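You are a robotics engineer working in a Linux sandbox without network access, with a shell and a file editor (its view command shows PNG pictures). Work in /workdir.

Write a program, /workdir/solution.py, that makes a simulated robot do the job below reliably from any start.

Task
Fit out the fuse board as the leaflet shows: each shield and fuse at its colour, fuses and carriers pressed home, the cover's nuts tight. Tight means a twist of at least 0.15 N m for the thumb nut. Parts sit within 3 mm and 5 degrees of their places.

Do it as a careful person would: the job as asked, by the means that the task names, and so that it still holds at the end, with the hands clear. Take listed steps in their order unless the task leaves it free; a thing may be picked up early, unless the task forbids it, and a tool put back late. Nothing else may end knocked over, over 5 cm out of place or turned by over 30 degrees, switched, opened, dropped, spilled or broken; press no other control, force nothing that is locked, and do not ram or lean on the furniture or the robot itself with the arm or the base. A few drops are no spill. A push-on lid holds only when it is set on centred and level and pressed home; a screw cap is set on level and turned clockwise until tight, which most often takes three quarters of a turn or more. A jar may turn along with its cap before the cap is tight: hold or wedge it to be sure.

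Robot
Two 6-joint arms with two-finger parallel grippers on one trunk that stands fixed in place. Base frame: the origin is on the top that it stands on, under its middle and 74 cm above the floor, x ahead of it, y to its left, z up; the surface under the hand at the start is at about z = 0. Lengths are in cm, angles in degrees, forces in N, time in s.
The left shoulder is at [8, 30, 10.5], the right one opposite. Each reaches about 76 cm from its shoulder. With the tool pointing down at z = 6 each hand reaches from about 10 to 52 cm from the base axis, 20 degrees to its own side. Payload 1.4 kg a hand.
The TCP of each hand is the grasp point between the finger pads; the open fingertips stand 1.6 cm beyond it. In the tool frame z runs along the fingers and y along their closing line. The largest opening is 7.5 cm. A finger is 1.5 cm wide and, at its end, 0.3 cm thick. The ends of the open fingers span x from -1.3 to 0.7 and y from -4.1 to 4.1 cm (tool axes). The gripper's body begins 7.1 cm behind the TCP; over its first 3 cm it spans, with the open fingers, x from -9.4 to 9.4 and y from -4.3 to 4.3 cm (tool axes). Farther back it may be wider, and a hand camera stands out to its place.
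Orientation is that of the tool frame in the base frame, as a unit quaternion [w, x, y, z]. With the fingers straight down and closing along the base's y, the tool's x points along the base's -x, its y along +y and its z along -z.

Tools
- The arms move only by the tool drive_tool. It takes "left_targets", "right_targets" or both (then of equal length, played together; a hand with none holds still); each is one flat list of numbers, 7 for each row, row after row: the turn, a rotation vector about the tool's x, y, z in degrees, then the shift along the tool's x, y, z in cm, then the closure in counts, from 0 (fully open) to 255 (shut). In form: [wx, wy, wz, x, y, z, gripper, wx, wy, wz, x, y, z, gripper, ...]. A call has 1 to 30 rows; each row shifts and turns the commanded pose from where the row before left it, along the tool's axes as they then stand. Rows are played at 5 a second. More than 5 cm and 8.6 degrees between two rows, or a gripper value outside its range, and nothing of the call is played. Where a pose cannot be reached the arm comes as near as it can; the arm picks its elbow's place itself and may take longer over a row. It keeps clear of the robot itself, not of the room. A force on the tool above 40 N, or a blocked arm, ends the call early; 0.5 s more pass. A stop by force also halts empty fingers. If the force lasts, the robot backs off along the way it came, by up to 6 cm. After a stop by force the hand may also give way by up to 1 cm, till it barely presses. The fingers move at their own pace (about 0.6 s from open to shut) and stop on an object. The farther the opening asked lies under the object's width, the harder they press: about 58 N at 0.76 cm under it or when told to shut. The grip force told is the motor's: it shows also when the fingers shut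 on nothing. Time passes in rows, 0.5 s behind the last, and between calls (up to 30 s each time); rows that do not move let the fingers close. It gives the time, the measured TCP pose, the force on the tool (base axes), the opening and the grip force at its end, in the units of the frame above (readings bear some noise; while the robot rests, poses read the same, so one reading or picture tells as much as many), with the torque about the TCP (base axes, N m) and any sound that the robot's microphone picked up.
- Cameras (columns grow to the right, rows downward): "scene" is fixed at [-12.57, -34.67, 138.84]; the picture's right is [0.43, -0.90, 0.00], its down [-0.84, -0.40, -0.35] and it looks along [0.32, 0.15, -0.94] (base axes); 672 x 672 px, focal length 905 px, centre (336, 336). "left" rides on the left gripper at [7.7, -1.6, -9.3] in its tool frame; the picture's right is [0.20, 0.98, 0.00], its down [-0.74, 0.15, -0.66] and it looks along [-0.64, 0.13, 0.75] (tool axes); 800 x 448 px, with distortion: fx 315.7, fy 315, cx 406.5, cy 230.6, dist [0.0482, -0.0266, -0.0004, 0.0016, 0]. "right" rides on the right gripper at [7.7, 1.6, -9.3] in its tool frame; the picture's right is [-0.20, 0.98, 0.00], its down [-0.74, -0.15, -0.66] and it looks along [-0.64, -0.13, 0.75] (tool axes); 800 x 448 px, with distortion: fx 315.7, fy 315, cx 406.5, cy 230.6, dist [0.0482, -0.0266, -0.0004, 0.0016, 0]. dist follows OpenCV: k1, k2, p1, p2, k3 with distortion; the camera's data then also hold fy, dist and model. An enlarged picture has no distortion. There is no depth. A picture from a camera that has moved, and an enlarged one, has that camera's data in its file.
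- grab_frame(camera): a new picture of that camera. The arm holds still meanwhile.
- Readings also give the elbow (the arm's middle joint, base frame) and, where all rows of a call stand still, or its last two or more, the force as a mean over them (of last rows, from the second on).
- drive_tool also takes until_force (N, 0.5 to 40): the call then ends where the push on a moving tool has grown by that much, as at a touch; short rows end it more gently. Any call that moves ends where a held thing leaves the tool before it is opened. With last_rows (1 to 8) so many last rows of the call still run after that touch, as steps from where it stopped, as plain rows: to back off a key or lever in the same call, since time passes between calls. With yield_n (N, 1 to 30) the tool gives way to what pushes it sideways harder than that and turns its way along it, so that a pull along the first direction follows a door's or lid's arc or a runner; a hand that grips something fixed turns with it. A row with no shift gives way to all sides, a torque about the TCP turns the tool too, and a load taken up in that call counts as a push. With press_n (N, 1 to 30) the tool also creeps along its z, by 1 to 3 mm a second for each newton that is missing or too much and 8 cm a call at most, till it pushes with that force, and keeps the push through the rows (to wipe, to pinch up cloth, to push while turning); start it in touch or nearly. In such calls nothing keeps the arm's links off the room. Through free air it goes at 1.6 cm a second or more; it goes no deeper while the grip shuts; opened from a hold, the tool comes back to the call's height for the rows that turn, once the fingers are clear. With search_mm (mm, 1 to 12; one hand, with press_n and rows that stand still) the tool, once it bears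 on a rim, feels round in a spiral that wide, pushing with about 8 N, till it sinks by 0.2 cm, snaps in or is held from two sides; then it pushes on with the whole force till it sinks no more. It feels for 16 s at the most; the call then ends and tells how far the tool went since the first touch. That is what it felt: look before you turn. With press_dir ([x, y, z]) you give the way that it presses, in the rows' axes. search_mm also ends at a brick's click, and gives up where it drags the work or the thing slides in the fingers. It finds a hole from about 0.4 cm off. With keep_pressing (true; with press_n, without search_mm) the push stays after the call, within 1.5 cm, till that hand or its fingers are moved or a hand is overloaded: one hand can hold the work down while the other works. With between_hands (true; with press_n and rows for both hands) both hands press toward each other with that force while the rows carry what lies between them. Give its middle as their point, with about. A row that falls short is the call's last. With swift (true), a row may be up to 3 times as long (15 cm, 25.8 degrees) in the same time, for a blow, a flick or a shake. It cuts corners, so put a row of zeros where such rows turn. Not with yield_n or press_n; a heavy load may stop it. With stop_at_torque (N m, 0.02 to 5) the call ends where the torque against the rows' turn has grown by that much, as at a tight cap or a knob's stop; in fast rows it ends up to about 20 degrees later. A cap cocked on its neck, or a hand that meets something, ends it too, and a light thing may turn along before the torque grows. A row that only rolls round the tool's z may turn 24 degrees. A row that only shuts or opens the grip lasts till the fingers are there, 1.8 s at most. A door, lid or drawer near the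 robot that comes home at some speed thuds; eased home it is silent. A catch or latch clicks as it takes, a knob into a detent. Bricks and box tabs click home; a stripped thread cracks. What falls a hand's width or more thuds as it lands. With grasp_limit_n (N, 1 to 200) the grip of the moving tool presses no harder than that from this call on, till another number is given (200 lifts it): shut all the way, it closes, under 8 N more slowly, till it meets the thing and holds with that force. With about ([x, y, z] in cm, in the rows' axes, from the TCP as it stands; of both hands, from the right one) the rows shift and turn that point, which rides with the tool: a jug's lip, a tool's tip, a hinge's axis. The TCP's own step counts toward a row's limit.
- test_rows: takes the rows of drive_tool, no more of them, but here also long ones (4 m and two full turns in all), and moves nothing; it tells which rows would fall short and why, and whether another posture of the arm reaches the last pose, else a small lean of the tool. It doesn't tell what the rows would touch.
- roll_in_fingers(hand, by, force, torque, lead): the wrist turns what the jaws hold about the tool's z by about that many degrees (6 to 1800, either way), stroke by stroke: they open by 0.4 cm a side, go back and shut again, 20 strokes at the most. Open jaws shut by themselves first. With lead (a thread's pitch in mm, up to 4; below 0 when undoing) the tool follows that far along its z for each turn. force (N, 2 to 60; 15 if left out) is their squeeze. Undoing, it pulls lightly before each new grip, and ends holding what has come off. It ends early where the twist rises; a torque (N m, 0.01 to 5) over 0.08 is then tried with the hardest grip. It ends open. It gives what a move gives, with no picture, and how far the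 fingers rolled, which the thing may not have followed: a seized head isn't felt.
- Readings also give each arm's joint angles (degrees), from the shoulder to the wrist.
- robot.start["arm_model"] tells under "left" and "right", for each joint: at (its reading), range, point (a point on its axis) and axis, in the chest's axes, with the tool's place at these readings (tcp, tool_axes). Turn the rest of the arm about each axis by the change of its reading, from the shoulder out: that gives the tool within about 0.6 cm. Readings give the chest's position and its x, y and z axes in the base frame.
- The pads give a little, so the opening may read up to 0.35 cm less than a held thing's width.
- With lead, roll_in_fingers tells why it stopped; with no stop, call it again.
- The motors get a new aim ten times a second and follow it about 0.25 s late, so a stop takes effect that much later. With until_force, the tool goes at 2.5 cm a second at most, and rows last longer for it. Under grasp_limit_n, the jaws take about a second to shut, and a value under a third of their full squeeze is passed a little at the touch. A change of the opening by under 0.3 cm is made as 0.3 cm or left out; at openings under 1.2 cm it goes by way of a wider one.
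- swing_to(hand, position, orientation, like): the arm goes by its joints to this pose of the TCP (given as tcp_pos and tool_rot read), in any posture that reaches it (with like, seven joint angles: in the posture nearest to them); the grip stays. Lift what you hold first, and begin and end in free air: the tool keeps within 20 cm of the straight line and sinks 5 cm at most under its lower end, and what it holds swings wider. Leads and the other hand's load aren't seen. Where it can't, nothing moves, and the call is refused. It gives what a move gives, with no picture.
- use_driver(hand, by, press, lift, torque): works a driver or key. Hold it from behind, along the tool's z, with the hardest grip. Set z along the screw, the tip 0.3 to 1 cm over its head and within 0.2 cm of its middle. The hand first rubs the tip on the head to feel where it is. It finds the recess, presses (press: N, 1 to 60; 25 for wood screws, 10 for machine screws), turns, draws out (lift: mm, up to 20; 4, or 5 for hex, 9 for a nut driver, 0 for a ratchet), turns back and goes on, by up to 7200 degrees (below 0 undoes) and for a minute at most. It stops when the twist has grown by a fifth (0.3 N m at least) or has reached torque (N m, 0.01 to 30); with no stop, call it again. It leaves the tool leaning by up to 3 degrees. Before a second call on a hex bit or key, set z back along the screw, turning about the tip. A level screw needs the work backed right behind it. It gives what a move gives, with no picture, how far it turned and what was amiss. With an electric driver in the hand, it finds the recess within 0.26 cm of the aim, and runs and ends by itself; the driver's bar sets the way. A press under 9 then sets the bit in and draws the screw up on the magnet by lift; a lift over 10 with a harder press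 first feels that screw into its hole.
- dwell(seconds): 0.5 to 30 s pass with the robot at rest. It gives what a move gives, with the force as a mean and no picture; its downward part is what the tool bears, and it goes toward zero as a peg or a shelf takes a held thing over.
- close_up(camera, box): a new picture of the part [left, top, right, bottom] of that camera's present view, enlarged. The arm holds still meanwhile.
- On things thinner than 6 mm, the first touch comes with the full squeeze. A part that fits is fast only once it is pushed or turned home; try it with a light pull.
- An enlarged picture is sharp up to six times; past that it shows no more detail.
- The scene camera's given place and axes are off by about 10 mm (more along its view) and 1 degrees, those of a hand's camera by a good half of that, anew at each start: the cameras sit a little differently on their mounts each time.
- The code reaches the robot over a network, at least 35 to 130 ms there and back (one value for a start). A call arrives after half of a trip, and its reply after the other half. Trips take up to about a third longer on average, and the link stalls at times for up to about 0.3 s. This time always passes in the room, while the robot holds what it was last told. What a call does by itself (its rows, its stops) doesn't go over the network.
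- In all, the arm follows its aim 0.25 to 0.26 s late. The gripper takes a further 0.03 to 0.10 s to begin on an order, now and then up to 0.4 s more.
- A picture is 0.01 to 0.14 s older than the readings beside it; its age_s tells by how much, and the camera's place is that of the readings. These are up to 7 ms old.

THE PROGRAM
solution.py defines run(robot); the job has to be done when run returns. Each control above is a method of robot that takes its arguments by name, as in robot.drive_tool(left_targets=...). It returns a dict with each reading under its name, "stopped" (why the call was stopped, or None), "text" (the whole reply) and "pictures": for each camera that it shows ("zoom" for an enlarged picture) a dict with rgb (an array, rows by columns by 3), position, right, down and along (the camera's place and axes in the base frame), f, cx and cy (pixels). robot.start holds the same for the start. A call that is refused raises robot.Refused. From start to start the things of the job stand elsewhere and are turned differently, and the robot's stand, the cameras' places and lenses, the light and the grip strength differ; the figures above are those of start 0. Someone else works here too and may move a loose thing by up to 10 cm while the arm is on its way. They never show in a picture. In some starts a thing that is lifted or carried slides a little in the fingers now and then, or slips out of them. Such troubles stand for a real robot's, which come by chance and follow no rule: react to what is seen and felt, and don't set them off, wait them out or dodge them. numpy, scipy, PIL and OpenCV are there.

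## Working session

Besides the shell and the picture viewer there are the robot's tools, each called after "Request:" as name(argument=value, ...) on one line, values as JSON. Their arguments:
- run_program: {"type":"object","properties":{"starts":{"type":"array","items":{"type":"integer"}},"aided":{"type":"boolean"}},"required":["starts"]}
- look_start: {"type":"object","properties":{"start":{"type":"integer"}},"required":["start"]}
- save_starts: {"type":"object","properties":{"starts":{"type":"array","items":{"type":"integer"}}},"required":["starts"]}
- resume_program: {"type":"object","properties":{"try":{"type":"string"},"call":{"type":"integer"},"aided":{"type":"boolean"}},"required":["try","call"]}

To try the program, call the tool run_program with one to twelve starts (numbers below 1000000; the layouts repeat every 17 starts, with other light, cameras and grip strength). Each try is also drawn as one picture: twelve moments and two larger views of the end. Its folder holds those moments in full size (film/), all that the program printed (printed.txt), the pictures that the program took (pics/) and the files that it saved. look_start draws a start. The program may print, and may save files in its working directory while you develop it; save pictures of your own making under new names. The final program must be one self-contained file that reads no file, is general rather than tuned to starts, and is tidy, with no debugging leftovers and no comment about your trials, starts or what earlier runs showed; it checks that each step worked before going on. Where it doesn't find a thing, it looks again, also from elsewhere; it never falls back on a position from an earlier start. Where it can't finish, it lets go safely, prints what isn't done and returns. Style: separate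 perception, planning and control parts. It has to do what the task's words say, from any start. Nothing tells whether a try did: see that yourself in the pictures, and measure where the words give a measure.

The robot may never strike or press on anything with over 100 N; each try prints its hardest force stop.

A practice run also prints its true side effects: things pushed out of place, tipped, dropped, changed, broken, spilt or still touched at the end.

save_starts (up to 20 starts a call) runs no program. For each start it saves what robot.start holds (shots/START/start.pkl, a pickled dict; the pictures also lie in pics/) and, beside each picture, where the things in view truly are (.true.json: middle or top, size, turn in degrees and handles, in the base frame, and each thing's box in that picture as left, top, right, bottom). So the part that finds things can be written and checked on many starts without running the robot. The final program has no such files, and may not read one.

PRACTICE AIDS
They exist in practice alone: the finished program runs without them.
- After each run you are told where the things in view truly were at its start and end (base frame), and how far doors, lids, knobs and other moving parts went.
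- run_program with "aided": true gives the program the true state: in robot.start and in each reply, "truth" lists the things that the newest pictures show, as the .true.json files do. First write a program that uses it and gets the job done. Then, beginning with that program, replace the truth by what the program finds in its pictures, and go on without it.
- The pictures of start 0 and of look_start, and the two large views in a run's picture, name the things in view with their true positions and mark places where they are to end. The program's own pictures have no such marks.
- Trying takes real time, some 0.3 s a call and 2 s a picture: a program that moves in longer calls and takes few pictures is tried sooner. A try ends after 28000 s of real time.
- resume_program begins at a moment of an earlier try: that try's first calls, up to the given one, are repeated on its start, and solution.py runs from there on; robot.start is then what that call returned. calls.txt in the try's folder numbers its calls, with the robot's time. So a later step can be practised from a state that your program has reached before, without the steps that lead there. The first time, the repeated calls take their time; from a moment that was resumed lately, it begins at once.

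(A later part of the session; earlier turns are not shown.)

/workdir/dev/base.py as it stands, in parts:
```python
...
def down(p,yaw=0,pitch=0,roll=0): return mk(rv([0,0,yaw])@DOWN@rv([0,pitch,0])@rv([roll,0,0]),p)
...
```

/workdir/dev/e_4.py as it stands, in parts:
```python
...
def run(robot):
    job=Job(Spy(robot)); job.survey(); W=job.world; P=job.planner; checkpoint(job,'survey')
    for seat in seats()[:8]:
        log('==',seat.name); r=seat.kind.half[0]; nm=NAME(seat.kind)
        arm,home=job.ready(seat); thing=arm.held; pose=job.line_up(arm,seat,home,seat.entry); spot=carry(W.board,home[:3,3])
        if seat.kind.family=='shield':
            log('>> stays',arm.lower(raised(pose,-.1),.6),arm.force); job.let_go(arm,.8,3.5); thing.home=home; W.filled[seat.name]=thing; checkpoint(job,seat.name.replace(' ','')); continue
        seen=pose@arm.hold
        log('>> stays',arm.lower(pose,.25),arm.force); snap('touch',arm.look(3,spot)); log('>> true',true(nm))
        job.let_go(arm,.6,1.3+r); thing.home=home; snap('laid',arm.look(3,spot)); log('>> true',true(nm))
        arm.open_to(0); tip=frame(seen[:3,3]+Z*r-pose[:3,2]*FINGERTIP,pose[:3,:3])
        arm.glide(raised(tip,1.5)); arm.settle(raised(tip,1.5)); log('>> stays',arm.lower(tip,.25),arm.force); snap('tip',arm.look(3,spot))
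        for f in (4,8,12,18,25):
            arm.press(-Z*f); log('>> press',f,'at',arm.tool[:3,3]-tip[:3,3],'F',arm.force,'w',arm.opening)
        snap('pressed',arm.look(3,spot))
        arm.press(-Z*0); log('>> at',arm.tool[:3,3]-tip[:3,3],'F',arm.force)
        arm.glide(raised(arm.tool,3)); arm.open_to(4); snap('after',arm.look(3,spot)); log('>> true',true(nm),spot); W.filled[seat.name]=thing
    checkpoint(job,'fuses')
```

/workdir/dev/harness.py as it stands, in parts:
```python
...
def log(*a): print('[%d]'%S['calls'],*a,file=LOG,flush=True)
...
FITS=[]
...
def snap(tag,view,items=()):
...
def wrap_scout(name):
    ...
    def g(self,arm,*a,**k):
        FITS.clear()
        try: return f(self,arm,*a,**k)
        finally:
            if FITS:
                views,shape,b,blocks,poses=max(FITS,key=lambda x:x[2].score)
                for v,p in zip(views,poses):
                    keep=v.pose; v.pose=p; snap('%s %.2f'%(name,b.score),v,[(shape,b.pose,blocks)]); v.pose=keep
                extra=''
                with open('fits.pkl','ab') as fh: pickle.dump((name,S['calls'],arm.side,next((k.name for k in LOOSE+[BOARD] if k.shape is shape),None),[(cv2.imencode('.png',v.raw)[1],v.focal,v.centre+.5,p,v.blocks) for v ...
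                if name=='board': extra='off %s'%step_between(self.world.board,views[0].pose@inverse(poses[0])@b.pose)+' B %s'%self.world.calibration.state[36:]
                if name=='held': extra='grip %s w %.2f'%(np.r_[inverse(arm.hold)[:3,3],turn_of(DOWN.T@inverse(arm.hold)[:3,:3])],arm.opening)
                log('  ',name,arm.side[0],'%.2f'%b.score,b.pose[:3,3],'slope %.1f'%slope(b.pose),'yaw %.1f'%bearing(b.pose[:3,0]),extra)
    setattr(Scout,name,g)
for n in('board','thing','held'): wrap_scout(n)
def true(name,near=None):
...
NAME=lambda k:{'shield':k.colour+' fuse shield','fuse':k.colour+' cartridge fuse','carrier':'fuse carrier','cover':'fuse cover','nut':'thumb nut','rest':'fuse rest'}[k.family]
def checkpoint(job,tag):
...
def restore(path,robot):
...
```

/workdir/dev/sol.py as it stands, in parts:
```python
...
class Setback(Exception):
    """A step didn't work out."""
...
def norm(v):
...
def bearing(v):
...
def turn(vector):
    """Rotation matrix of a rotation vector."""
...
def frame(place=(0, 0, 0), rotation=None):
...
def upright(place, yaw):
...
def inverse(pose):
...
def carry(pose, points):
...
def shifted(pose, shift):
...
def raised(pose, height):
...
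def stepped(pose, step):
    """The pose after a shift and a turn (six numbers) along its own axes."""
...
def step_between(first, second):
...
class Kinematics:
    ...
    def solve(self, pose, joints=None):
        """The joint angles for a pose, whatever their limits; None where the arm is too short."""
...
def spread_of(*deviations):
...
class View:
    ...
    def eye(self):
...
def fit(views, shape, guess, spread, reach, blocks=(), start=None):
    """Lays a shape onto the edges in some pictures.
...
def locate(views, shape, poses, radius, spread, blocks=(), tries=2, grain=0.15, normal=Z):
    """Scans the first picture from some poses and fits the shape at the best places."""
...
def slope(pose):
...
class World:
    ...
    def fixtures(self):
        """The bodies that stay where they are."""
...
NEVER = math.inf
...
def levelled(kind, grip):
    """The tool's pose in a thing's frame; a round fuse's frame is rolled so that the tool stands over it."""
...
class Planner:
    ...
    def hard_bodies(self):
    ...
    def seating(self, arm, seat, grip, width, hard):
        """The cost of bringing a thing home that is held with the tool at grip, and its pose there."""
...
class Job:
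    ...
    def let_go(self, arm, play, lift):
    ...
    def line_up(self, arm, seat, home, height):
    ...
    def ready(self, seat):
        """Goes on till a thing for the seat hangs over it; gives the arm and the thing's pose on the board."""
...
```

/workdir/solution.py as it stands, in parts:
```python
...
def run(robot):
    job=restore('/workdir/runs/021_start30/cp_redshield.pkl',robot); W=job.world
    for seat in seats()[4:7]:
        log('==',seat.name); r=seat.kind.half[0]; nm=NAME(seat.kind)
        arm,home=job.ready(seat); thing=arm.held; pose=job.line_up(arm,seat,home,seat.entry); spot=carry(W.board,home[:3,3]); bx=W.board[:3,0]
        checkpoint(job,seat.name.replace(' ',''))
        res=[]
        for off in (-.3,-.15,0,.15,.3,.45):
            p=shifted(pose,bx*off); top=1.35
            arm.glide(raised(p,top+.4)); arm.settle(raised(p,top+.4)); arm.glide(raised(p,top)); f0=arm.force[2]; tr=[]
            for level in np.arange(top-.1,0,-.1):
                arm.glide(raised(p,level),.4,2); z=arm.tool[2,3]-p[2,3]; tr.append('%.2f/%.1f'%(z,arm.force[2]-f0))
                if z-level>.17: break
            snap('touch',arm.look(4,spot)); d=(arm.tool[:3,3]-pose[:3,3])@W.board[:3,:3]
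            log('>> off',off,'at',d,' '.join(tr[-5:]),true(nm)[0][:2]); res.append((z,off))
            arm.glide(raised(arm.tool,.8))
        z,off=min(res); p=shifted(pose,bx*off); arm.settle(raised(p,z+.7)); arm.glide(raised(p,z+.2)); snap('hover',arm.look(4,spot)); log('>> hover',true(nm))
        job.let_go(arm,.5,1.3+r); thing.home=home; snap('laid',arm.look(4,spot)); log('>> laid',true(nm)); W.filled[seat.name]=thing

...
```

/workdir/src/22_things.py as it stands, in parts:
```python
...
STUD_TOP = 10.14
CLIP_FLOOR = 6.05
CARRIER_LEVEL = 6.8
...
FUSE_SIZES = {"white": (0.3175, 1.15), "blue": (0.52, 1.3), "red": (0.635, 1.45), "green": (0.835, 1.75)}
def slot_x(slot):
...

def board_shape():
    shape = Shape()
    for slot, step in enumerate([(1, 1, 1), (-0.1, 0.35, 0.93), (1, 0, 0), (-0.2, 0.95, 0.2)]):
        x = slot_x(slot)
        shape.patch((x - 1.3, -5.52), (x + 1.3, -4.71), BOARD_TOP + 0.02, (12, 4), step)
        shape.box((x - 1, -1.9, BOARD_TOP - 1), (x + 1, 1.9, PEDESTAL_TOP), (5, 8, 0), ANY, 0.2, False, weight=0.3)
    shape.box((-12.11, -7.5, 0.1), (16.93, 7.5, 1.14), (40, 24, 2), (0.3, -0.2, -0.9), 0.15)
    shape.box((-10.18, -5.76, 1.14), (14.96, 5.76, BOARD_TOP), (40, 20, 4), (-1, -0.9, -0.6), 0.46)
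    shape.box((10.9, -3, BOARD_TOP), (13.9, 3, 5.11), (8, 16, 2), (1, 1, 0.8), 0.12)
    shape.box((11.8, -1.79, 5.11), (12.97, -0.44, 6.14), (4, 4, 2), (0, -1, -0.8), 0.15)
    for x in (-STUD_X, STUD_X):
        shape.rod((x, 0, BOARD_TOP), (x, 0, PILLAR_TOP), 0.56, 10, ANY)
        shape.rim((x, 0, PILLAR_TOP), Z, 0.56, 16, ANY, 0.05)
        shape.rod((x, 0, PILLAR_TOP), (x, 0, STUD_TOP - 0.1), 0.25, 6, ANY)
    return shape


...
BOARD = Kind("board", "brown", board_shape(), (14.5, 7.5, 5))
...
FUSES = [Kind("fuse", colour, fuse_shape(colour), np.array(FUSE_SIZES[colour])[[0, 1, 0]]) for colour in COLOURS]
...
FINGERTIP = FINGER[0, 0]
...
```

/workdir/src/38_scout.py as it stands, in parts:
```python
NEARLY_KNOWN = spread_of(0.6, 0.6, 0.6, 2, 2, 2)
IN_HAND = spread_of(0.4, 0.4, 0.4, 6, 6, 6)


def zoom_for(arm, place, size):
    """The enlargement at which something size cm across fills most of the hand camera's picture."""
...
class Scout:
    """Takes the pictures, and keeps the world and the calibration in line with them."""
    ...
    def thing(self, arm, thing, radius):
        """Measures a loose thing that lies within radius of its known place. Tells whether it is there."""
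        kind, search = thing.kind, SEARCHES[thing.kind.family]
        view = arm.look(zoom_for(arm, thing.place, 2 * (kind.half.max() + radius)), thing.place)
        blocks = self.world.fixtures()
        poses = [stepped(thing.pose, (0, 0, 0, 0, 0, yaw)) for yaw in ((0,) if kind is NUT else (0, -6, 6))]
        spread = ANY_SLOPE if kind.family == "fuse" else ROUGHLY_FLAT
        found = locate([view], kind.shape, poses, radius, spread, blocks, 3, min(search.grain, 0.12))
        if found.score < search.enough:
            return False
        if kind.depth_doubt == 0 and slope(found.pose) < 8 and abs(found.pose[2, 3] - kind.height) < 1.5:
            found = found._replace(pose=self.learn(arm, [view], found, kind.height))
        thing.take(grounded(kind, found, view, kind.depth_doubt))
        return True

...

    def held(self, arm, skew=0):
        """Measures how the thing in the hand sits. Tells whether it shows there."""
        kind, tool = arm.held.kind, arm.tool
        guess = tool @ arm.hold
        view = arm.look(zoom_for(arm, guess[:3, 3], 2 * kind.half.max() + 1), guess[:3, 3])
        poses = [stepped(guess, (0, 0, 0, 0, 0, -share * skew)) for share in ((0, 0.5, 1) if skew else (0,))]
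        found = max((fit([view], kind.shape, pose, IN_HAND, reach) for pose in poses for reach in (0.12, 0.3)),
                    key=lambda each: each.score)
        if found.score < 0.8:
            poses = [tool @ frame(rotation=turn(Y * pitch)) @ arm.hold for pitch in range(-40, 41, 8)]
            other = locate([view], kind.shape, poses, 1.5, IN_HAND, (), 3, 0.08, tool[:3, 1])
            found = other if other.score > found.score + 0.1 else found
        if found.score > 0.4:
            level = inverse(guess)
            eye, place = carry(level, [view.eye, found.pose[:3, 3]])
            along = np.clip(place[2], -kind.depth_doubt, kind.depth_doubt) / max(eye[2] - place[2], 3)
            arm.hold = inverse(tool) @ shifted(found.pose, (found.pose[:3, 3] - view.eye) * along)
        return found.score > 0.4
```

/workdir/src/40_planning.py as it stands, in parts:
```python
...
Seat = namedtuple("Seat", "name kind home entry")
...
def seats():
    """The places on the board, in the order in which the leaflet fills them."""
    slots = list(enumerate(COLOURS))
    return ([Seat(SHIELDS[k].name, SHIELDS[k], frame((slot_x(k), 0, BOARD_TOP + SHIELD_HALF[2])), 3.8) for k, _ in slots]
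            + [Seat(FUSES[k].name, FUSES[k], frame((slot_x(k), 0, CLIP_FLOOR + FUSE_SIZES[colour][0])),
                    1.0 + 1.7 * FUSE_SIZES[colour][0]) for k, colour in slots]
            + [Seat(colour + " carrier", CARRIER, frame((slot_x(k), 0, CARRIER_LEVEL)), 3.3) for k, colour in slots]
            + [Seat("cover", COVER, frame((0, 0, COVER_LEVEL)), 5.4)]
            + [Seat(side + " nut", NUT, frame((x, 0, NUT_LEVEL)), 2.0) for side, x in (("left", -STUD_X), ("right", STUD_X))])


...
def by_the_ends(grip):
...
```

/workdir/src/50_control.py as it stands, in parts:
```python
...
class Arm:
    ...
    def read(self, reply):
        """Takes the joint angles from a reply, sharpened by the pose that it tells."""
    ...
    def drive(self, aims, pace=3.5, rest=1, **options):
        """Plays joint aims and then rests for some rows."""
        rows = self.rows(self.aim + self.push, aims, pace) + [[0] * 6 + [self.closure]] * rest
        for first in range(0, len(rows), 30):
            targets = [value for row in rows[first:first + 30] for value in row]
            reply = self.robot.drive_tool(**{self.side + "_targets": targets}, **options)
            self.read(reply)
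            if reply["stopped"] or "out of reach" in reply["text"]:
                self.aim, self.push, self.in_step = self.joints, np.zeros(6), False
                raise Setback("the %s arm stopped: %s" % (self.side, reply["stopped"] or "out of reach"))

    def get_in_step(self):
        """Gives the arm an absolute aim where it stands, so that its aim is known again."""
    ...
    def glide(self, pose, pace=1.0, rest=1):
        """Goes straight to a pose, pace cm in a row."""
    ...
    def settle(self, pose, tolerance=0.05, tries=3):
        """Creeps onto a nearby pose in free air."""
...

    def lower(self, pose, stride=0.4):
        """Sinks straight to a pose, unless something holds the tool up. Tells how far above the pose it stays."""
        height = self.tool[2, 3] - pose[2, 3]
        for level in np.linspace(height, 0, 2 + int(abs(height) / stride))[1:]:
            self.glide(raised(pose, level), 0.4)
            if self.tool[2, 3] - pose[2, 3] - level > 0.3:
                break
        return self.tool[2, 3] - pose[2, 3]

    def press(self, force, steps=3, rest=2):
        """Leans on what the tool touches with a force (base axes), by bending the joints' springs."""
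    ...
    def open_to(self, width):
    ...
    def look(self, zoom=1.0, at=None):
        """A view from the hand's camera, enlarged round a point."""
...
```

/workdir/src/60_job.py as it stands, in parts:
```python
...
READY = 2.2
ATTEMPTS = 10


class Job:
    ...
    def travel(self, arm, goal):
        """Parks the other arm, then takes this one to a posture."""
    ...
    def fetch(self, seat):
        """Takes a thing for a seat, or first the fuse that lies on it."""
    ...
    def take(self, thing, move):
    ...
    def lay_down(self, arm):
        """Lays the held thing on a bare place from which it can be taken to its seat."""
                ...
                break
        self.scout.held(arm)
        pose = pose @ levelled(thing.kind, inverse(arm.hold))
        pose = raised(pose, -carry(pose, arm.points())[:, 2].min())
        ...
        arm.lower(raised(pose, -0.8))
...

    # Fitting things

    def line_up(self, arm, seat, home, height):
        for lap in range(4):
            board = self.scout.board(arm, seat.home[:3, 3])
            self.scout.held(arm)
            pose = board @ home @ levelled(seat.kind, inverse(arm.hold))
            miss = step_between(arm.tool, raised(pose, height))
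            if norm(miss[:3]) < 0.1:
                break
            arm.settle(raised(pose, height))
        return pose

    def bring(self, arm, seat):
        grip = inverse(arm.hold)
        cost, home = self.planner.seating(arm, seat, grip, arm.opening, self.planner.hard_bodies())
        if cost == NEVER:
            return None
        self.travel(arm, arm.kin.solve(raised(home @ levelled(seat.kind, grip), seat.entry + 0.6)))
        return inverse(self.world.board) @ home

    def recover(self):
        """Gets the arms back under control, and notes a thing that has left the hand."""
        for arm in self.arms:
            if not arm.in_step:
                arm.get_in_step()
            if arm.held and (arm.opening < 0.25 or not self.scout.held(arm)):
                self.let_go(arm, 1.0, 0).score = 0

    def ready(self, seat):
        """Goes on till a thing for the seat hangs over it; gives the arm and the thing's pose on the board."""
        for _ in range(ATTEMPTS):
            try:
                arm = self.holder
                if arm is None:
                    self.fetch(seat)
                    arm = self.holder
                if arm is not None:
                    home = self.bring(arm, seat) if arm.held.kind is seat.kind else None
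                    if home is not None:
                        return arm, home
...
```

```bash
cd /workdir
python3 - <<'E'
import re
def sub(path,a,b,n=1):
    s=open(path).read(); assert a in s,(path,a); open(path,'w').write(s.replace(a,b,n))
sub('src/22_things.py','CLIP_FLOOR = 6.05','CLIP_FLOOR = 6.12')
sub('src/22_things.py','''def board_shape():''','''def mouth(kind):
    """How far above its seat a fuse lies on its clips before it is pressed in."""
    return 0.35 + 0.6 * kind.half[0]


def board_shape():''')
sub('src/40_planning.py','''            + [Seat(FUSES[k].name, FUSES[k], frame((slot_x(k), 0, CLIP_FLOOR + FUSE_SIZES[colour][0])),
                    1.0 + 1.7 * FUSE_SIZES[colour][0]) for k, colour in slots]''','''            + [Seat(kind.name, kind, frame((slot_x(k), 0, CLIP_FLOOR + kind.height)), mouth(kind) + 1.0)
               for k, kind in enumerate(FUSES)]''')
sub('src/38_scout.py','''IN_HAND = spread_of(0.4, 0.4, 0.4, 6, 6, 6)
''','''IN_HAND = spread_of(0.4, 0.4, 0.4, 6, 6, 6)
LEVEL = spread_of(0.4, 0.4, 0.4, 0.02, 0.02, 5)
IN_CLIPS = spread_of(0.005, 0.3, 0.3, 8, 0.02, 0.02)
''')
sub('src/38_scout.py','''        if kind.depth_doubt == 0 and slope''','''        if kind.depth_doubt and slope(found.pose) < 10:
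            found = fit([view], kind.shape, upright(found.pose[:3, 3], bearing(found.pose[:3, 1]) - 90), LEVEL, 0.1, blocks)
        if kind.depth_doubt == 0 and slope''')
s=open('src/38_scout.py').read(); s=s[:s.index('    def held(')]+'''    def held(self, arm, skew=0):
        """Measures how the thing in the hand sits. Tells whether it shows there."""
        kind, tool = arm.held.kind, arm.tool
        guess = tool @ arm.hold
        view = arm.look(zoom_for(arm, guess[:3, 3], 2 * kind.half.max() + 1), guess[:3, 3])
        poses = [stepped(guess, (0, 0, 0, 0, 0, -share * skew)) for share in ((0, 0.5, 1) if skew else (0,))]
        spread = LEVEL if kind.family == "fuse" and by_the_ends(arm.hold) else IN_HAND
        found = max((fit([view], kind.shape, pose, spread, reach) for pose in poses for reach in (0.12, 0.3)),
                    key=lambda each: each.score)
        if found.score < 0.8:
            poses = [tool @ frame(rotation=turn(Y * pitch)) @ arm.hold for pitch in range(-40, 41, 8)]
            other = locate([view], kind.shape, poses, 1.5, spread, (), 3, 0.08, tool[:3, 1])
            found = other if other.score > found.score + 0.1 else found
        if found.score > 0.4:
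            arm.hold = inverse(tool) @ found.pose
            self.deepen(arm, np.clip(found.pose[2, 3] - guess[2, 3], -kind.depth_doubt, kind.depth_doubt))
        return found.score > 0.4

    @staticmethod
    def deepen(arm, drop):
        """Takes the held thing to hang lower than it seemed, on the same line of sight."""
        pose = arm.tool @ arm.hold
        sight = pose[:3, 3] - (arm.tool @ arm.mount)[:3, 3]
        arm.hold = inverse(arm.tool) @ shifted(pose, sight * drop / max(-sight[2], 3))

    def clipped(self, arm, kind, home):
        """How a fuse that lies on or in its clips is shifted and turned from home; None if none shows there."""
        board = self.board(arm, home[:3, 3])
        home = board @ upright(home[:3, 3], 0)
        view = arm.look(zoom_for(arm, home[:3, 3], 6), home[:3, 3])
        poses = [stepped(home, (0, 0, share * mouth(kind), tilt, 0, 0)) for share, tilt in ((0, 0), (0.5, -12), (0.5, 12), (1, 0))]
        found = max((fit([view], kind.shape, pose, IN_CLIPS, 0.15) for pose in poses), key=lambda each: each.score)
        return step_between(home, found.pose) if found.score > 0.5 else None
'''
open('src/38_scout.py','w').write(s)
sub('src/50_control.py','''    def lower(self, pose, stride=0.4):''','''    def lower(self, pose, stride=0.4, give=0.3):''')
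sub('src/50_control.py','''- level > 0.3:''','''- level > give:''')
sub('dev/harness.py',"for n in('board','thing','held'): wrap_scout(n)","for n in('board','thing','held','clipped'): wrap_scout(n)")
sub('dev/harness.py',"                views,shape,b,blocks,poses=max(FITS,key=lambda x:x[2].score)","                views,shape,b,blocks,poses=max([x for x in FITS if name=='board' or x[1] is not BOARD.shape] or FITS,key=lambda x:x[2].score)")
E
cat > dev/e_7.py <<'E'
from harness import *
def run(robot):
    job=restore('/workdir/runs/021_start30/cp_redshield.pkl',robot); W=job.world; S_=seats()
    seat=S_[3]; arm,home=job.ready(seat); thing=arm.held; pose=job.line_up(arm,seat,home,seat.entry)
    p=shifted(pose,W.board[:3,:3]@(.25,.15,0)); arm.settle(raised(p,seat.entry)); log('>> stays',arm.lower(p,.4),arm.force)
    o=job.robot.drive_tool(**{arm.side+'_targets':[0,0,0,0,0,0,255]*5},press_n=8,search_mm=6); arm.read(o); log('>> search',o['text'][:260].replace('\n',' | '),arm.tool[:3,3]-pose[:3,3],arm.force)
    arm.get_in_step(); log('>> stays',arm.lower(frame((*arm.tool[:2,3],pose[2,3]-.1),arm.tool[:3,:3]),.5),arm.force)
    job.let_go(arm,.8,3.5); thing.home=home; W.filled[seat.name]=thing; arm.look(); log('>> true',true(NAME(seat.kind))); checkpoint(job,'shields')
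    for seat in S_[4:8]:
        log('==',seat.name); r=seat.kind.half[0]; nm=NAME(seat.kind); rest=mouth(seat.kind)
        arm,home=job.ready(seat); thing=arm.held; spot=carry(W.board,home[:3,3])
        pose=job.line_up(arm,seat,home,seat.entry)
        error=arm.lower(raised(pose,rest-.9),.15,.22)-.9; snap('touch',arm.look(4,spot)); log('>> touch',error,arm.force,(arm.tool[:3,3]-pose[:3,3])@W.board[:3,:3],true(nm))
        job.scout.deepen(arm,error); arm.glide(raised(arm.tool,.6))
        pose=job.line_up(arm,seat,home,rest+.6); e=arm.lower(raised(pose,rest+.05),.2,.22); snap('hover',arm.look(4,spot)); log('>> hover',e,arm.force,(arm.tool[:3,3]-pose[:3,3])@W.board[:3,:3],true(nm))
        seen=pose@arm.hold; job.let_go(arm,.4,1.0+r); thing.home=home
        log('>> laid',job.scout.clipped(arm,seat.kind,home),true(nm))
        arm.open_to(0); tip=frame(seen[:3,3]-pose[:3,2]*(r+FINGERTIP),pose[:3,:3])
        arm.settle(raised(tip,rest+.7)); log('>> tip',arm.lower(tip,.2,.22),arm.force)
        for f in (10,20):
            arm.press(-Z*f); log('>> press',f,'at',arm.tool[:3,3]-tip[:3,3],'F',arm.force,'w',arm.opening)
        arm.press(-Z*0); log('>> at',arm.tool[:3,3]-tip[:3,3],'F',arm.force)
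        arm.glide(raised(arm.tool,1.8)); arm.open_to(5); log('>> after',job.scout.clipped(arm,seat.kind,home),true(nm)); W.filled[seat.name]=thing
    checkpoint(job,'fuses')
    seat=S_[8]; nm=NAME(seat.kind); log('==',seat.name)
    arm,home=job.ready(seat); thing=arm.held; spot=carry(W.board,home[:3,3]); pose=job.line_up(arm,seat,home,seat.entry); checkpoint(job,'carrier')
    log('>> stays',arm.lower(pose,.3),arm.force); snap('touch',arm.look(2.5,spot)); log('>> true',true(nm,np.array([32.5,-25,7])))
    for f in (5,10,15,20,25,30):
        arm.press(-Z*f); log('>> press',f,'at',arm.tool[:3,3]-pose[:3,3],'F',arm.force,'w',arm.opening)
    arm.press(-Z*0); log('>> at',arm.tool[:3,3]-pose[:3,3],'F',arm.force); snap('pressed',arm.look(2.5,spot)); log('>> true',true(nm,np.array([32.5,-25,7])))
    job.let_go(arm,.8,3); snap('after',arm.look(2.5,spot)); log('>> true',true(nm,np.array([32.5,-25,7])))
E
python3 build.py e_7
```

```text
(no output)
```

Request:
resume_program(try="021_start30", call=179, aided=true)

```text
start 30: the program ran to its end; ended at 709 s after 479 calls; force stops 0; side effects: none; picture: runs/024_start30/film.png
truly, at the start (base frame, cm): white fuse shield middle [34.3, -2.3, 0.5], turned 114.0 degrees; blue fuse shield middle [38.8, -13.6, 0.5], turned -92.0 degrees; red fuse shield middle [44.2, 5.6, 0.5], turned -83.0 degrees; green fuse shield middle [43.0, -3.3, 0.5], turned 97.0 degrees; fuse cover middle [34.9, -62.8, 2.6], turned -91.0 degrees; white cartridge fuse middle [41.7, -8.2, 0.3], turned 40.0 degrees; blue cartridge fuse middle [11.5, -7.9, 0.5], turned 126.0 degrees; red cartridge fuse middle [21.2, 8.4, 0.6], turned 73.0 degrees; green cartridge fuse middle [31.4, -8.0, 0.8], turned -23.0 degrees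; fuse carrier middle [12.4, -43.4, 1.6], turned -162.0 degrees; fuse carrier middle [17.8, -54.8, 1.6], turned -13.0 degrees; fuse carrier middle [24.3, -58.7, 1.6], turned -12.0 degrees; fuse carrier middle [26.5, -73.0, 1.6], turned 113.0 degrees; thumb nut middle [33.1, 22.3, 0.7], turned 140.0 degrees; thumb nut middle [18.4, 13.0, 0.7], turned 28.0 degrees; fuse board leaflet middle [58.6, -38.3, 13.3], turned -107.0 degrees
truly, at the end (base frame, cm): white fuse shield middle [32.5, -24.9, 4.7], turned -91.0 degrees; blue fuse shield middle [32.4, -28.3, 4.7], turned 90.0 degrees; red fuse shield middle [32.5, -31.6, 4.7], turned -90.0 degrees; green fuse shield middle [32.7, -36.5, 6.2], turned -90.0 degrees; fuse cover middle [34.9, -62.8, 2.6], turned -91.0 degrees; blue cartridge fuse middle [32.4, -28.3, 6.7], turned -90.0 degrees; red cartridge fuse middle [32.5, -31.7, 6.8], turned -90.0 degrees; green cartridge fuse middle [32.5, -34.7, 7.8], turned 90.0 degrees; fuse carrier middle [12.4, -43.4, 1.6], turned -162.0 degrees; fuse carrier middle [32.5, -24.9, 6.8], turned -90.0 degrees; fuse carrier middle [24.3, -58.7, 1.6], turned -12.0 degrees; fuse carrier middle [26.5, -73.0, 1.6], turned 113.0 degrees; thumb nut middle [33.1, 22.3, 0.7], turned 140.0 degrees; thumb nut middle [18.4, 13.0, 0.7], turned 28.0 degrees; fuse rest middle [17.0, -7.1, 1.2], turned -121.0 degrees; fuse board leaflet middle [58.6, -38.3, 13.3], turned -107.0 degrees
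```

```bash
cd /workdir; grep '>>\|==\|\.\.\|!!\|checkp' runs/024_start30/log.txt | cut -c1-330; cat runs/024_start30/printed.txt
```

```text
[212] >> stays 2.97025445625467 [1.3 1.1 5. ]
[213] >> search clock: 280.4 | left_tcp_pos: [10.48, 54.8, 16.27] | left_tool_rot: [0.05, -0.654, 0.753, 0.05] | left_ft_force: [0.3, 0.9, -0.3] | left_mean force: [0.05, 0.04, -0.01] | left_wrist_torque: [0.0, 0.02, -0.01] | left_grip_width: 7.5 | left_finger_force: 0.1 | left_joint angles: [-0.04 -0.23  3.02] [-0.2  -0.56  9.3
[215] >> stays 3.17766601185658 [0.3 0.  3.7]
[218] >> true [([32.7, -36.3, 6.2], -90.0, [2.9, 5.3, 1.0])]
[218] checkpoint shields
[218] == white fuse
[269] >> touch -0.020162218910086183 [ 0.6 -1.4  5. ] [-0.   -0.02  0.52] [([32.5, -24.8, 7.1], -90.0, [0.6, 2.3, 0.6])]
[293] >> hover 0.0251283575769925 [ 0.4 -1.3  3. ] [ 0.09 -0.05  0.62] [([32.5, -24.9, 7.1], -94.0, [0.6, 2.3, 0.6])]
[298] >> laid [ 0.   -0.01  0.54 -0.35 -0.    0.  ] [([32.5, -24.9, 7.0], -90.0, [0.6, 2.3, 0.6])]
[309] >> tip 0.37151238525152586 [ 1.1 -0.9  4.9]
[310] >> press 10 at [ 0.04 -0.05 -0.04] F [-0.06 -0.56 11.49] w 0.08
[311] >> press 20 at [-0.01 -0.09 -0.13] F [-0.07 -0.55 20.32] w 0.08
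[312] >> at [-0.01 -0.    0.05] F [-0.37 -0.56  2.92]
[317] >> after [-0.   -0.01  0.    1.29 -0.    0.  ] [([32.5, -24.9, 6.5], -90.0, [0.6, 2.3, 0.6])]
[317] == blue fuse
[397] >> touch -0.2090138310150712 [-0.2  1.2  7.7] [-0.1  -0.04  0.45] [([32.4, -28.5, 7.5], -91.0, [1.0, 2.6, 1.0])]
[417] >> hover -0.0031526257615919207 [-0.4  0.2  2.3] [-0.   -0.04  0.71] [([32.4, -28.4, 7.5], -92.0, [1.0, 2.6, 1.0])]
[422] >> laid [-0.   -0.04  0.6  -0.24 -0.    0.  ] [([32.4, -28.3, 7.3], -90.0, [1.0, 2.6, 1.0])]
[432] >> tip 0.4743286324295486 [0.4 0.8 4.5]
[433] >> press 10 at [-0.07  0.09 -0.06] F [ 0.3   0.62 11.02] w 0.0
[434] >> press 20 at [-0.09  0.17 -0.16] F [ 0.47 -0.05 20.47] w 0.0
[435] >> at [-0.08 -0.03  0.03] F [-1.97  0.31  0.6 ]
[440] >> after [-0.   -0.03  0.   -0.37  0.    0.  ] [([32.4, -28.3, 6.7], -90.0, [1.0, 2.6, 1.0])]
[440] == red fuse
[490] >> touch -0.4195384523769331 [-1.7  0.3  3.9] [-0.04 -0.02  0.31] [([32.6, -31.2, 7.6], -90.0, [1.3, 2.9, 1.2])]
[514] >> hover 0.10958905007838382 [ 1.5 -0.2  0.4] [0.06 0.05 0.89] [([32.5, -31.7, 7.7], -91.0, [1.3, 2.9, 1.2])]
[519] >> laid [-0.    0.02  0.66 -0.07 -0.    0.  ] [([32.5, -31.7, 7.4], -90.0, [1.3, 2.9, 1.2])]
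[529] >> tip 0.5849283849899773 [-0.3 -0.8  4.3]
[530] >> press 10 at [ 0.01 -0.06  0.01] F [ 0.02  0.13 10.61] w 0.0
[531] >> press 20 at [-0.03 -0.13 -0.09] F [-0.46  0.25 19.5 ] w 0.0
[532] >> at [0.02 0.04 0.08] F [-1.72 -0.11  0.99]
[537] >> after [ 0.    0.03  0.04 -0.04 -0.    0.  ] [([32.5, -31.7, 6.8], -90.0, [1.3, 2.9, 1.2])]
[537] == green fuse
[574] >> touch 0.09449566279585964 [0.7 1.8 5.1] [-0.03 -0.03  0.95] [([32.5, -35.1, 8.0], 90.0, [1.7, 3.5, 1.6])]
[588] >> hover 0.050515899875074766 [1.9 0.7 1. ] [-0.01 -0.03  0.95] [([32.4, -35.2, 8.1], 90.0, [1.7, 3.5, 1.6])]
[593] >> laid None [([32.5, -34.7, 7.8], 90.0, [1.7, 3.5, 1.6])]
[602] >> tip 0.7455432400856363 [1.1 0.7 4.8]
[603] >> press 10 at [-0.07  0.14  0.63] F [ 0.63  0.23 14.25] w 0.06
[604] >> press 20 at [-0.1   0.18  0.38] F [-0.29 -0.02 22.  ] w 0.06
[605] >> at [-0.03  0.01  0.74] F [-1.23  1.43  5.18]
[610] >> after None [([32.5, -34.7, 7.8], 90.0, [1.7, 3.5, 1.6])]
[610] checkpoint fuses
[610] == white carrier
[636] checkpoint carrier
[646] >> stays 0.6696309661810442 [ 0.5 -0.1  5.2]
[647] >> true [([32.5, -24.9, 7.4], -90.0, [2.7, 4.6, 3.2])]
[648] >> press 5 at [-0.04  0.08  0.57] F [ 0.27 -0.27  7.96] w 4.59
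[649] >> press 10 at [-0.05  0.04  0.39] F [-0.17 -0.24 12.09] w 4.59
[650] >> press 15 at [-0.08  0.05  0.  ] F [-0.08  0.26 13.72] w 4.59
[651] >> press 20 at [-0.09  0.01 -0.03] F [-0.11  0.28 19.22] w 4.59
[652] >> press 25 at [-0.17  0.03 -0.23] F [-0.32  0.02 22.53] w 4.59
[653] >> press 30 at [-0.28 -0.01 -0.49] F [ 0.13  0.61 26.02] w 4.59
[654] >> at [-0.01  0.1   0.11] F [-0.41  0.14  1.34]
[655] >> true [([32.5, -24.9, 6.8], -90.0, [2.7, 4.6, 3.2])]
[658] >> true [([32.5, -24.9, 6.8], -90.0, [2.7, 4.6, 3.2])]
```

```bash
cd /workdir
python3 - <<'E'
def sub(path,a,b,n=1):
    s=open(path).read(); assert a in s,(path,a); open(path,'w').write(s.replace(a,b,n))
s=open('src/60_job.py').read(); s=s[:s.index('    # Fitting things')]+'''    # Fitting things

    def bring(self, arm, seat):
        """Carries the held thing over its seat. Gives its pose on the board, or None if the grip doesn't suit."""
        grip = inverse(arm.hold)
        cost, home = self.planner.seating(arm, seat, grip, arm.opening, self.planner.hard_bodies())
        if cost == NEVER:
            return None
        self.travel(arm, arm.kin.solve(raised(home @ levelled(seat.kind, grip), seat.entry + 0.6)))
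        return inverse(self.world.board) @ home

    def line_up(self, arm, seat, home, height):
        """Brings the held thing to a height right over its home, by eye. Gives the tool's pose for home."""
        for _ in range(4):
            board = self.scout.board(arm, home[:3, 3])
            if not self.scout.held(arm):
                raise Setback("the %s has left the hand" % seat.kind.name)
            pose = board @ home @ levelled(seat.kind, inverse(arm.hold))
            miss = step_between(arm.tool, raised(pose, height))
            arm.settle(raised(pose, height))
            if norm(miss[:3]) < 0.25 and norm(miss[3:]) < 1.5:
                break
        return pose

    def feel_in(self, arm, seat, home, enough, push=0):
        """Lowers the held thing to within enough of its home, trying a little to each side where it catches.

        A push fit gets its push once the thing is that far down.
        """
        for offsets in np.split(OFFSETS, [1, 5, 9, 13]):
            pose, height = self.line_up(arm, seat, home, seat.entry), seat.entry
            for offset in offsets:
                aim = shifted(pose, self.world.board[:3, :2] @ offset)
                arm.settle(raised(aim, height), 0.04)
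                stays = arm.lower(raised(aim, -0.1)) - 0.1
                if push and stays < enough:
                    arm.press(-Z * push)
                    arm.press(-Z * 3)
                    stays = arm.tool[2, 3] - aim[2, 3]
                if stays < (0.3 if push else enough):
                    return
                height = stays + 0.45
                arm.glide(raised(arm.tool, 0.45), 0.4)
            arm.glide(raised(arm.tool, seat.entry - height))
        raise Setback("the %s won't go on" % seat.kind.name)

    def confirm(self, arm, thing, seat, home):
        """Looks whether a thing is home; if it isn't, it counts as a loose thing again."""
        off = self.scout.seated(arm, thing, home)
        if off is None or norm(off[:3]) > 0.28 or norm(off[3:]) > 4.5:
            raise Setback("the %s isn't home" % seat.name)
        thing.home, self.world.filled[seat.name] = home, thing

    def put_shield(self, arm, seat, home):
        self.feel_in(arm, seat, home, 0.35)
        self.confirm(arm, self.let_go(arm, 1.0, 3.8), seat, home)

    def put_fuse(self, arm, seat, home):
        """The clips leave no room for the fingers: the fuse is laid on them and pushed in with the fingertips."""
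        rest = mouth(seat.kind)
        pose = self.line_up(arm, seat, home, seat.entry)
        early = arm.lower(raised(pose, rest - 1.0), 0.15, 0.22) - 1.0
        self.scout.deepen(arm, np.clip(early, -0.7, 0.5))
        arm.glide(raised(arm.tool, 0.6))
        pose = self.line_up(arm, seat, home, rest + 0.6)
        if arm.lower(raised(pose, rest + 0.05), 0.2, 0.22) > 0.2:
            arm.glide(raised(arm.tool, 0.1))
        middle = (pose @ arm.hold)[:3, 3]
        thing = self.let_go(arm, 0.4, 1.0 + seat.kind.height)
        off = self.scout.seated(arm, thing, home)
        if off is None or abs(off[1]) > 0.13 or abs(off[2] - rest) > 0.3 or norm(off[3:]) > 4.5:
            raise Setback("the %s doesn't lie square on its clips" % seat.name)
        tips = frame(middle - pose[:3, 2] * (seat.kind.height + FINGERTIP), pose[:3, :3])
        arm.open_to(0)
        arm.settle(raised(tips, rest + 0.7))
        arm.lower(tips, 0.25)
        arm.press(-Z * PUSH)
        arm.press(-Z * 0)
        arm.glide(raised(arm.tool, 1.8))
        arm.open_to(5)
        self.confirm(arm, thing, seat, home)

    def put_carrier(self, arm, seat, home):
        self.feel_in(arm, seat, home, 1.0, PUSH)
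        self.confirm(arm, self.let_go(arm, 1.4, 2.6), seat, home)

    def put_cover(self, arm, seat, home):
        self.feel_in(arm, seat, home, 0.35)
        self.confirm(arm, self.let_go(arm, 1.4, 2.6), seat, home)

    def recover(self):
        """Gets the arms back under control, and notes a thing that has left the hand."""
        for arm in self.arms:
            if not arm.in_step:
                arm.get_in_step()
            if arm.held and not self.scout.held(arm):
                self.let_go(arm, 1.0, 0).score = 0

    def fill(self, seat):
        """Goes on till a seat has its thing."""
        for _ in range(ATTEMPTS):
            try:
                if self.holder is None:
                    self.fetch(seat)
                arm = self.holder
                if arm is not None:
                    home = self.bring(arm, seat) if arm.held.kind is seat.kind else None
                    if home is not None:
                        return getattr(self, "put_" + seat.kind.family)(arm, seat, home)
                    self.lay_down(arm)
            except Setback as setback:
                print("Trying again:", setback)
                self.recover()
        raise Setback("the %s couldn't be fitted" % seat.name)
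'''
s=s.replace('''ATTEMPTS = 10
''','''PUSH = 22
ATTEMPTS = 10
# Where to try next, along the board's axes, when a thing catches on its way down.
OFFSETS = (0.13, 0.1) * np.array([(0, 0), (1, 0), (-1, 0), (0, 1), (0, -1), (1, 1), (-1, -1), (1, -1), (-1, 1),
                                  (2, 0), (-2, 0), (0, 2), (0, -2), (2, 1), (-2, -1), (2, -1), (-2, 1), (3, 0), (-3, 0)])
''')
open('src/60_job.py','w').write(s)
s=open('src/38_scout.py').read(); s=s[:s.index('    def clipped(')]+'''    def seated(self, arm, thing, home):
        """How a thing that was let go at its home is shifted and turned from there; None if it doesn't show."""
        kind = thing.kind
        home = self.board(arm, home[:3, 3]) @ (upright(home[:3, 3], 0) if kind.family == "fuse" else home)
        view = arm.look(zoom_for(arm, home[:3, 3], 2 * kind.half.max() + 2.5), home[:3, 3])
        blocks, poses, spread = self.world.fixtures(), [home], NEARLY_KNOWN * 0.1
        if kind.family == "fuse":
            blocks, spread = [], IN_CLIPS
            poses = [stepped(home, (0, 0, share * mouth(kind), tilt, 0, 0)) for share, tilt in ((0, 0), (0.5, -12), (0.5, 12), (1, 0))]
        found = max((fit([view], kind.shape, pose, spread, 0.15, blocks) for pose in poses), key=lambda each: each.score)
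        if found.score < 0.5:
            thing.score = 0
            return None
        thing.take(found)
        return step_between(home, found.pose)
'''
open('src/38_scout.py','w').write(s)
sub('dev/harness.py',"'held','clipped'","'held','seated'")
open('dev/harness.py','a').write('''
def wrap_arm(name):
    f=getattr(Arm,name)
    def g(self,*a,**k):
        o=f(self,*a,**k); log('   %s'%name,'' if o is None else '%.2f'%o,'z %.2f'%self.tool[2,3],'F',self.force); return o
    setattr(Arm,name,g)
for n in('lower','press'): wrap_arm(n)
_seated=Scout.seated
def seated(self,arm,thing,home):
    o=_seated(self,arm,thing,home); log('>> seated',thing.kind.name,o,true(NAME(thing.kind),carry(self.world.board,home[:3,3]))); return o
Scout.seated=seated
''')
E
cat > dev/e_8.py <<'E'
from harness import *
def run(robot):
    job=restore('/workdir/runs/021_start30/cp_redshield.pkl',robot); W=job.world; S_=seats()
    for seat in S_[3:13]:
        log('==',seat.name); job.fill(seat); checkpoint(job,seat.name.replace(' ',''))
E
python3 build.py e_8; python3 lint.py
```

```text
(no output)
```

Request:
resume_program(try="021_start30", call=179, aided=true)

```text
start 30: the program ran to its end; ended at 916 s after 690 calls; force stops 0; side effects: none; picture: runs/025_start30/film.png
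truly, at the start (base frame, cm): white fuse shield middle [34.3, -2.3, 0.5], turned 114.0 degrees; blue fuse shield middle [38.8, -13.6, 0.5], turned -92.0 degrees; red fuse shield middle [44.2, 5.6, 0.5], turned -83.0 degrees; green fuse shield middle [43.0, -3.3, 0.5], turned 97.0 degrees; fuse cover middle [34.9, -62.8, 2.6], turned -91.0 degrees; white cartridge fuse middle [41.7, -8.2, 0.3], turned 40.0 degrees; blue cartridge fuse middle [11.5, -7.9, 0.5], turned 126.0 degrees; red cartridge fuse middle [21.2, 8.4, 0.6], turned 73.0 degrees; green cartridge fuse middle [31.4, -8.0, 0.8], turned -23.0 degrees; fuse carrier middle [12.4, -43.4, 1.6], turned -162.0 degrees; fuse carrier middle [17.8, -54.8, 1.6], turned -13.0 degrees; fuse carrier middle [24.3, -58.7, 1.6], turned -12.0 degrees; fuse carrier middle [26.5, -73.0, 1.6], turned 113.0 degrees; thumb nut middle [33.1, 22.3, 0.7], turned 140.0 degrees; thumb nut middle [18.4, 13.0, 0.7], turned 28.0 degrees; fuse board leaflet middle [58.6, -38.3, 13.3], turned -107.0 degrees
truly, at the end (base frame, cm): white fuse shield middle [32.5, -24.9, 4.7], turned -91.0 degrees; blue fuse shield middle [32.4, -28.3, 4.7], turned 90.0 degrees; red fuse shield middle [32.5, -31.6, 4.7], turned -90.0 degrees; green fuse shield middle [32.5, -35.1, 4.7], turned -90.0 degrees; fuse cover middle [34.9, -62.8, 2.6], turned -91.0 degrees; green cartridge fuse middle [32.5, -35.1, 7.0], turned 90.0 degrees; fuse carrier middle [12.4, -43.4, 1.6], turned -162.0 degrees; fuse carrier middle [32.5, -24.9, 6.8], turned 90.0 degrees; fuse carrier middle [32.5, -28.3, 6.8], turned -90.0 degrees; fuse carrier middle [32.5, -31.7, 6.8], turned 90.0 degrees; thumb nut middle [33.1, 22.3, 0.7], turned 140.0 degrees; thumb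 nut middle [18.4, 13.0, 0.7], turned 28.0 degrees; large burner cap middle [21.5, 83.0, 0.6], turned -90.0 degrees; fuse rest middle [17.0, -7.1, 1.2], turned -121.0 degrees; large burner base middle [39.5, 82.5, 1.2], turned -90.0 degrees
CRASH Setback("the green carrier couldn't be fitted") [('run', 11), ('run', 6), ('fill', 1979)]
```

```bash
cd /workdir; grep '>>\|==\|\.\.\|!!\|checkp\|lower\|press' runs/025_start30/log.txt | cut -c1-170; cat runs/025_start30/printed.txt
```

```text
[179] == green shield
[214]    lower 2.95 z 8.99 F [ 2.9 -2.1  7.2]
[225]    lower 3.09 z 9.11 F [ 1.1 -0.8  6.2]
[231]    lower 3.11 z 9.12 F [0.9 0.6 5.5]
[243]    lower 0.08 z 6.10 F [-0.7 -0.3  2.3]
[248] >> seated green shield [ 0.04  0.   -0.02 -0.18  0.26  0.  ] [([32.5, -35.1, 4.7], -90.0, [2.9, 5.3, 1.0])]
[248] checkpoint greenshield
[248] == white fuse
[290]    lower 0.91 z 8.43 F [-0.7 -1.5  3.4]
[300]    lower -0.01 z 8.48 F [2.  0.5 0.5]
[305] >> seated white fuse [-0.    0.02  0.54 -0.33 -0.    0.  ] [([32.5, -24.9, 7.0], -90.0, [0.6, 2.3, 0.6])]
[315]    lower 0.42 z 8.81 F [1.5 0.1 4.1]
[316]    press  z 8.19 F [-0.17 -0.25 22.31]
[317]    press  z 8.43 F [-1.09 -0.52  1.94]
[322] >> seated white fuse [-0.    0.02  0.04  0.13  0.   -0.  ] [([32.5, -24.9, 6.5], -90.0, [0.6, 2.3, 0.6])]
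[322] checkpoint whitefuse
[322] == blue fuse
[356]    lower 0.70 z 2.00 F [-0.5  0.8  3.7]
[404]    lower 0.85 z 8.57 F [1.7 1.  2.8]
[412]    lower 0.05 z 8.67 F [ 1.  -0.2  0.2]
[417] >> seated blue fuse [-0.   -0.01  0.58 -0.37 -0.    0.  ] [([32.5, -28.3, 7.3], 89.0, [1.0, 2.6, 1.0])]
[427]    lower 0.44 z 9.23 F [0.8 1.9 5.6]
[428]    press  z 8.62 F [-0.13 -0.19 22.03]
[429]    press  z 8.81 F [-1.08  1.68  3.46]
[434] >> seated blue fuse [-0.    0.   -0.   -0.04  0.    0.  ] [([32.5, -28.3, 6.7], 90.0, [1.0, 2.6, 1.0])]
[434] checkpoint bluefuse
[434] == red fuse
[482]    lower 0.48 z 8.66 F [-1.6 -1.7  3.3]
[502]    lower 0.10 z 8.81 F [ 0.1 -0.5  2. ]
[507] >> seated red fuse [-0.   -0.    0.71 -0.11  0.   -0.  ] [([32.5, -31.7, 7.4], -90.0, [1.3, 2.9, 1.2])]
[515]    lower 0.59 z 9.59 F [ 0.2 -0.3  4.5]
[516]    press  z 8.90 F [-0.82 -0.06 20.8 ]
[517]    press  z 9.07 F [-0.48 -0.25  2.  ]
[522] >> seated red fuse [ 0.   -0.03  0.04  1.12 -0.    0.  ] [([32.5, -31.7, 6.8], -90.0, [1.3, 2.9, 1.2])]
[522] checkpoint redfuse
[522] == green fuse
[564]    lower 0.80 z 9.09 F [0.6 0.9 2.3]
[574]    lower 0.05 z 9.19 F [-0.1  0.2  1.2]
[579] >> seated green fuse None [([32.6, -35.1, 9.7], 109.0, [1.7, 3.5, 1.6])]
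[579] !! Trying again: the green fuse doesn't lie square on its clips
[634]    lower 0.66 z 8.88 F [-1.2  0.1  3.5]
[650]    lower 0.06 z 8.98 F [0.1 0.7 0.1]
[655] >> seated green fuse [-0.    0.04  0.72 -0.09  0.    0.  ] [([32.5, -35.1, 7.7], 90.0, [1.7, 3.5, 1.6])]
[665]    lower 0.62 z 10.02 F [ 1.3 -0.7  6. ]
[666]    press  z 9.21 F [-0.17 -0.54 19.44]
[667]    press  z 9.44 F [ 1.02 -0.1   0.37]
[672] >> seated green fuse [-0.    0.01 -0.01 -0.1   0.    0.  ] [([32.5, -35.1, 7.0], 90.0, [1.7, 3.5, 1.6])]
[672] checkpoint greenfuse
[672] == white carrier
[713]    lower 0.78 z 9.79 F [-0.2  0.7  5.4]
[714]    press  z 9.04 F [-0.42 -0.31 21.42]
[715]    press  z 9.19 F [0.7  0.02 4.25]
[720] >> seated carrier [ 0.08 -0.02  0.11 -0.08 -0.06  0.03] [([32.5, -24.9, 6.8], 90.0, [2.7, 4.6, 3.2])]
[720] checkpoint whitecarrier
[720] == blue carrier
[728] !! Trying again: the right arm stopped: out of reach
[769]    lower 0.81 z 9.21 F [ 0.5 -0.3  4.1]
[770]    press  z 8.46 F [-0.53 -0.43 20.58]
[771]    press  z 8.61 F [-0.66  0.25  4.38]
[776] >> seated carrier [ 0.14 -0.05  0.19 -0.08 -0.16 -0.06] [([32.5, -28.3, 6.8], -90.0, [2.7, 4.6, 3.2])]
[776] checkpoint bluecarrier
[776] == red carrier
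[785] !! Trying again: the right arm stopped: out of reach
[828]    lower 0.80 z 9.33 F [-0.7 -1.   4.2]
[829]    press  z 8.58 F [ 1.01  0.08 21.31]
[830]    press  z 8.71 F [0.66 0.1  4.11]
[835] >> seated carrier [ 0.15 -0.04  0.18  0.17 -0.12 -0.15] [([32.5, -31.7, 6.8], 90.0, [2.7, 4.6, 3.2])]
[835] checkpoint redcarrier
[835] == green carrier
[844] !! Trying again: the right arm stopped: out of reach
[852] !! Trying again: the right arm stopped: out of reach
[854] !! Trying again: the right arm stopped: out of reach
[855] !! Trying again: the right arm stopped: out of reach
[856] !! Trying again: the right arm stopped: out of reach
[857] !! Trying again: the right arm stopped: out of reach
[858] !! Trying again: the right arm stopped: out of reach
[859] !! Trying again: the right arm stopped: out of reach
[860] !! Trying again: the right arm stopped: out of reach
[861] !! Trying again: the right arm stopped: out of reach
CRASH Setback("the green carrier couldn't be fitted") [('run', 11), ('run', 6), ('fill', 1979)]
```

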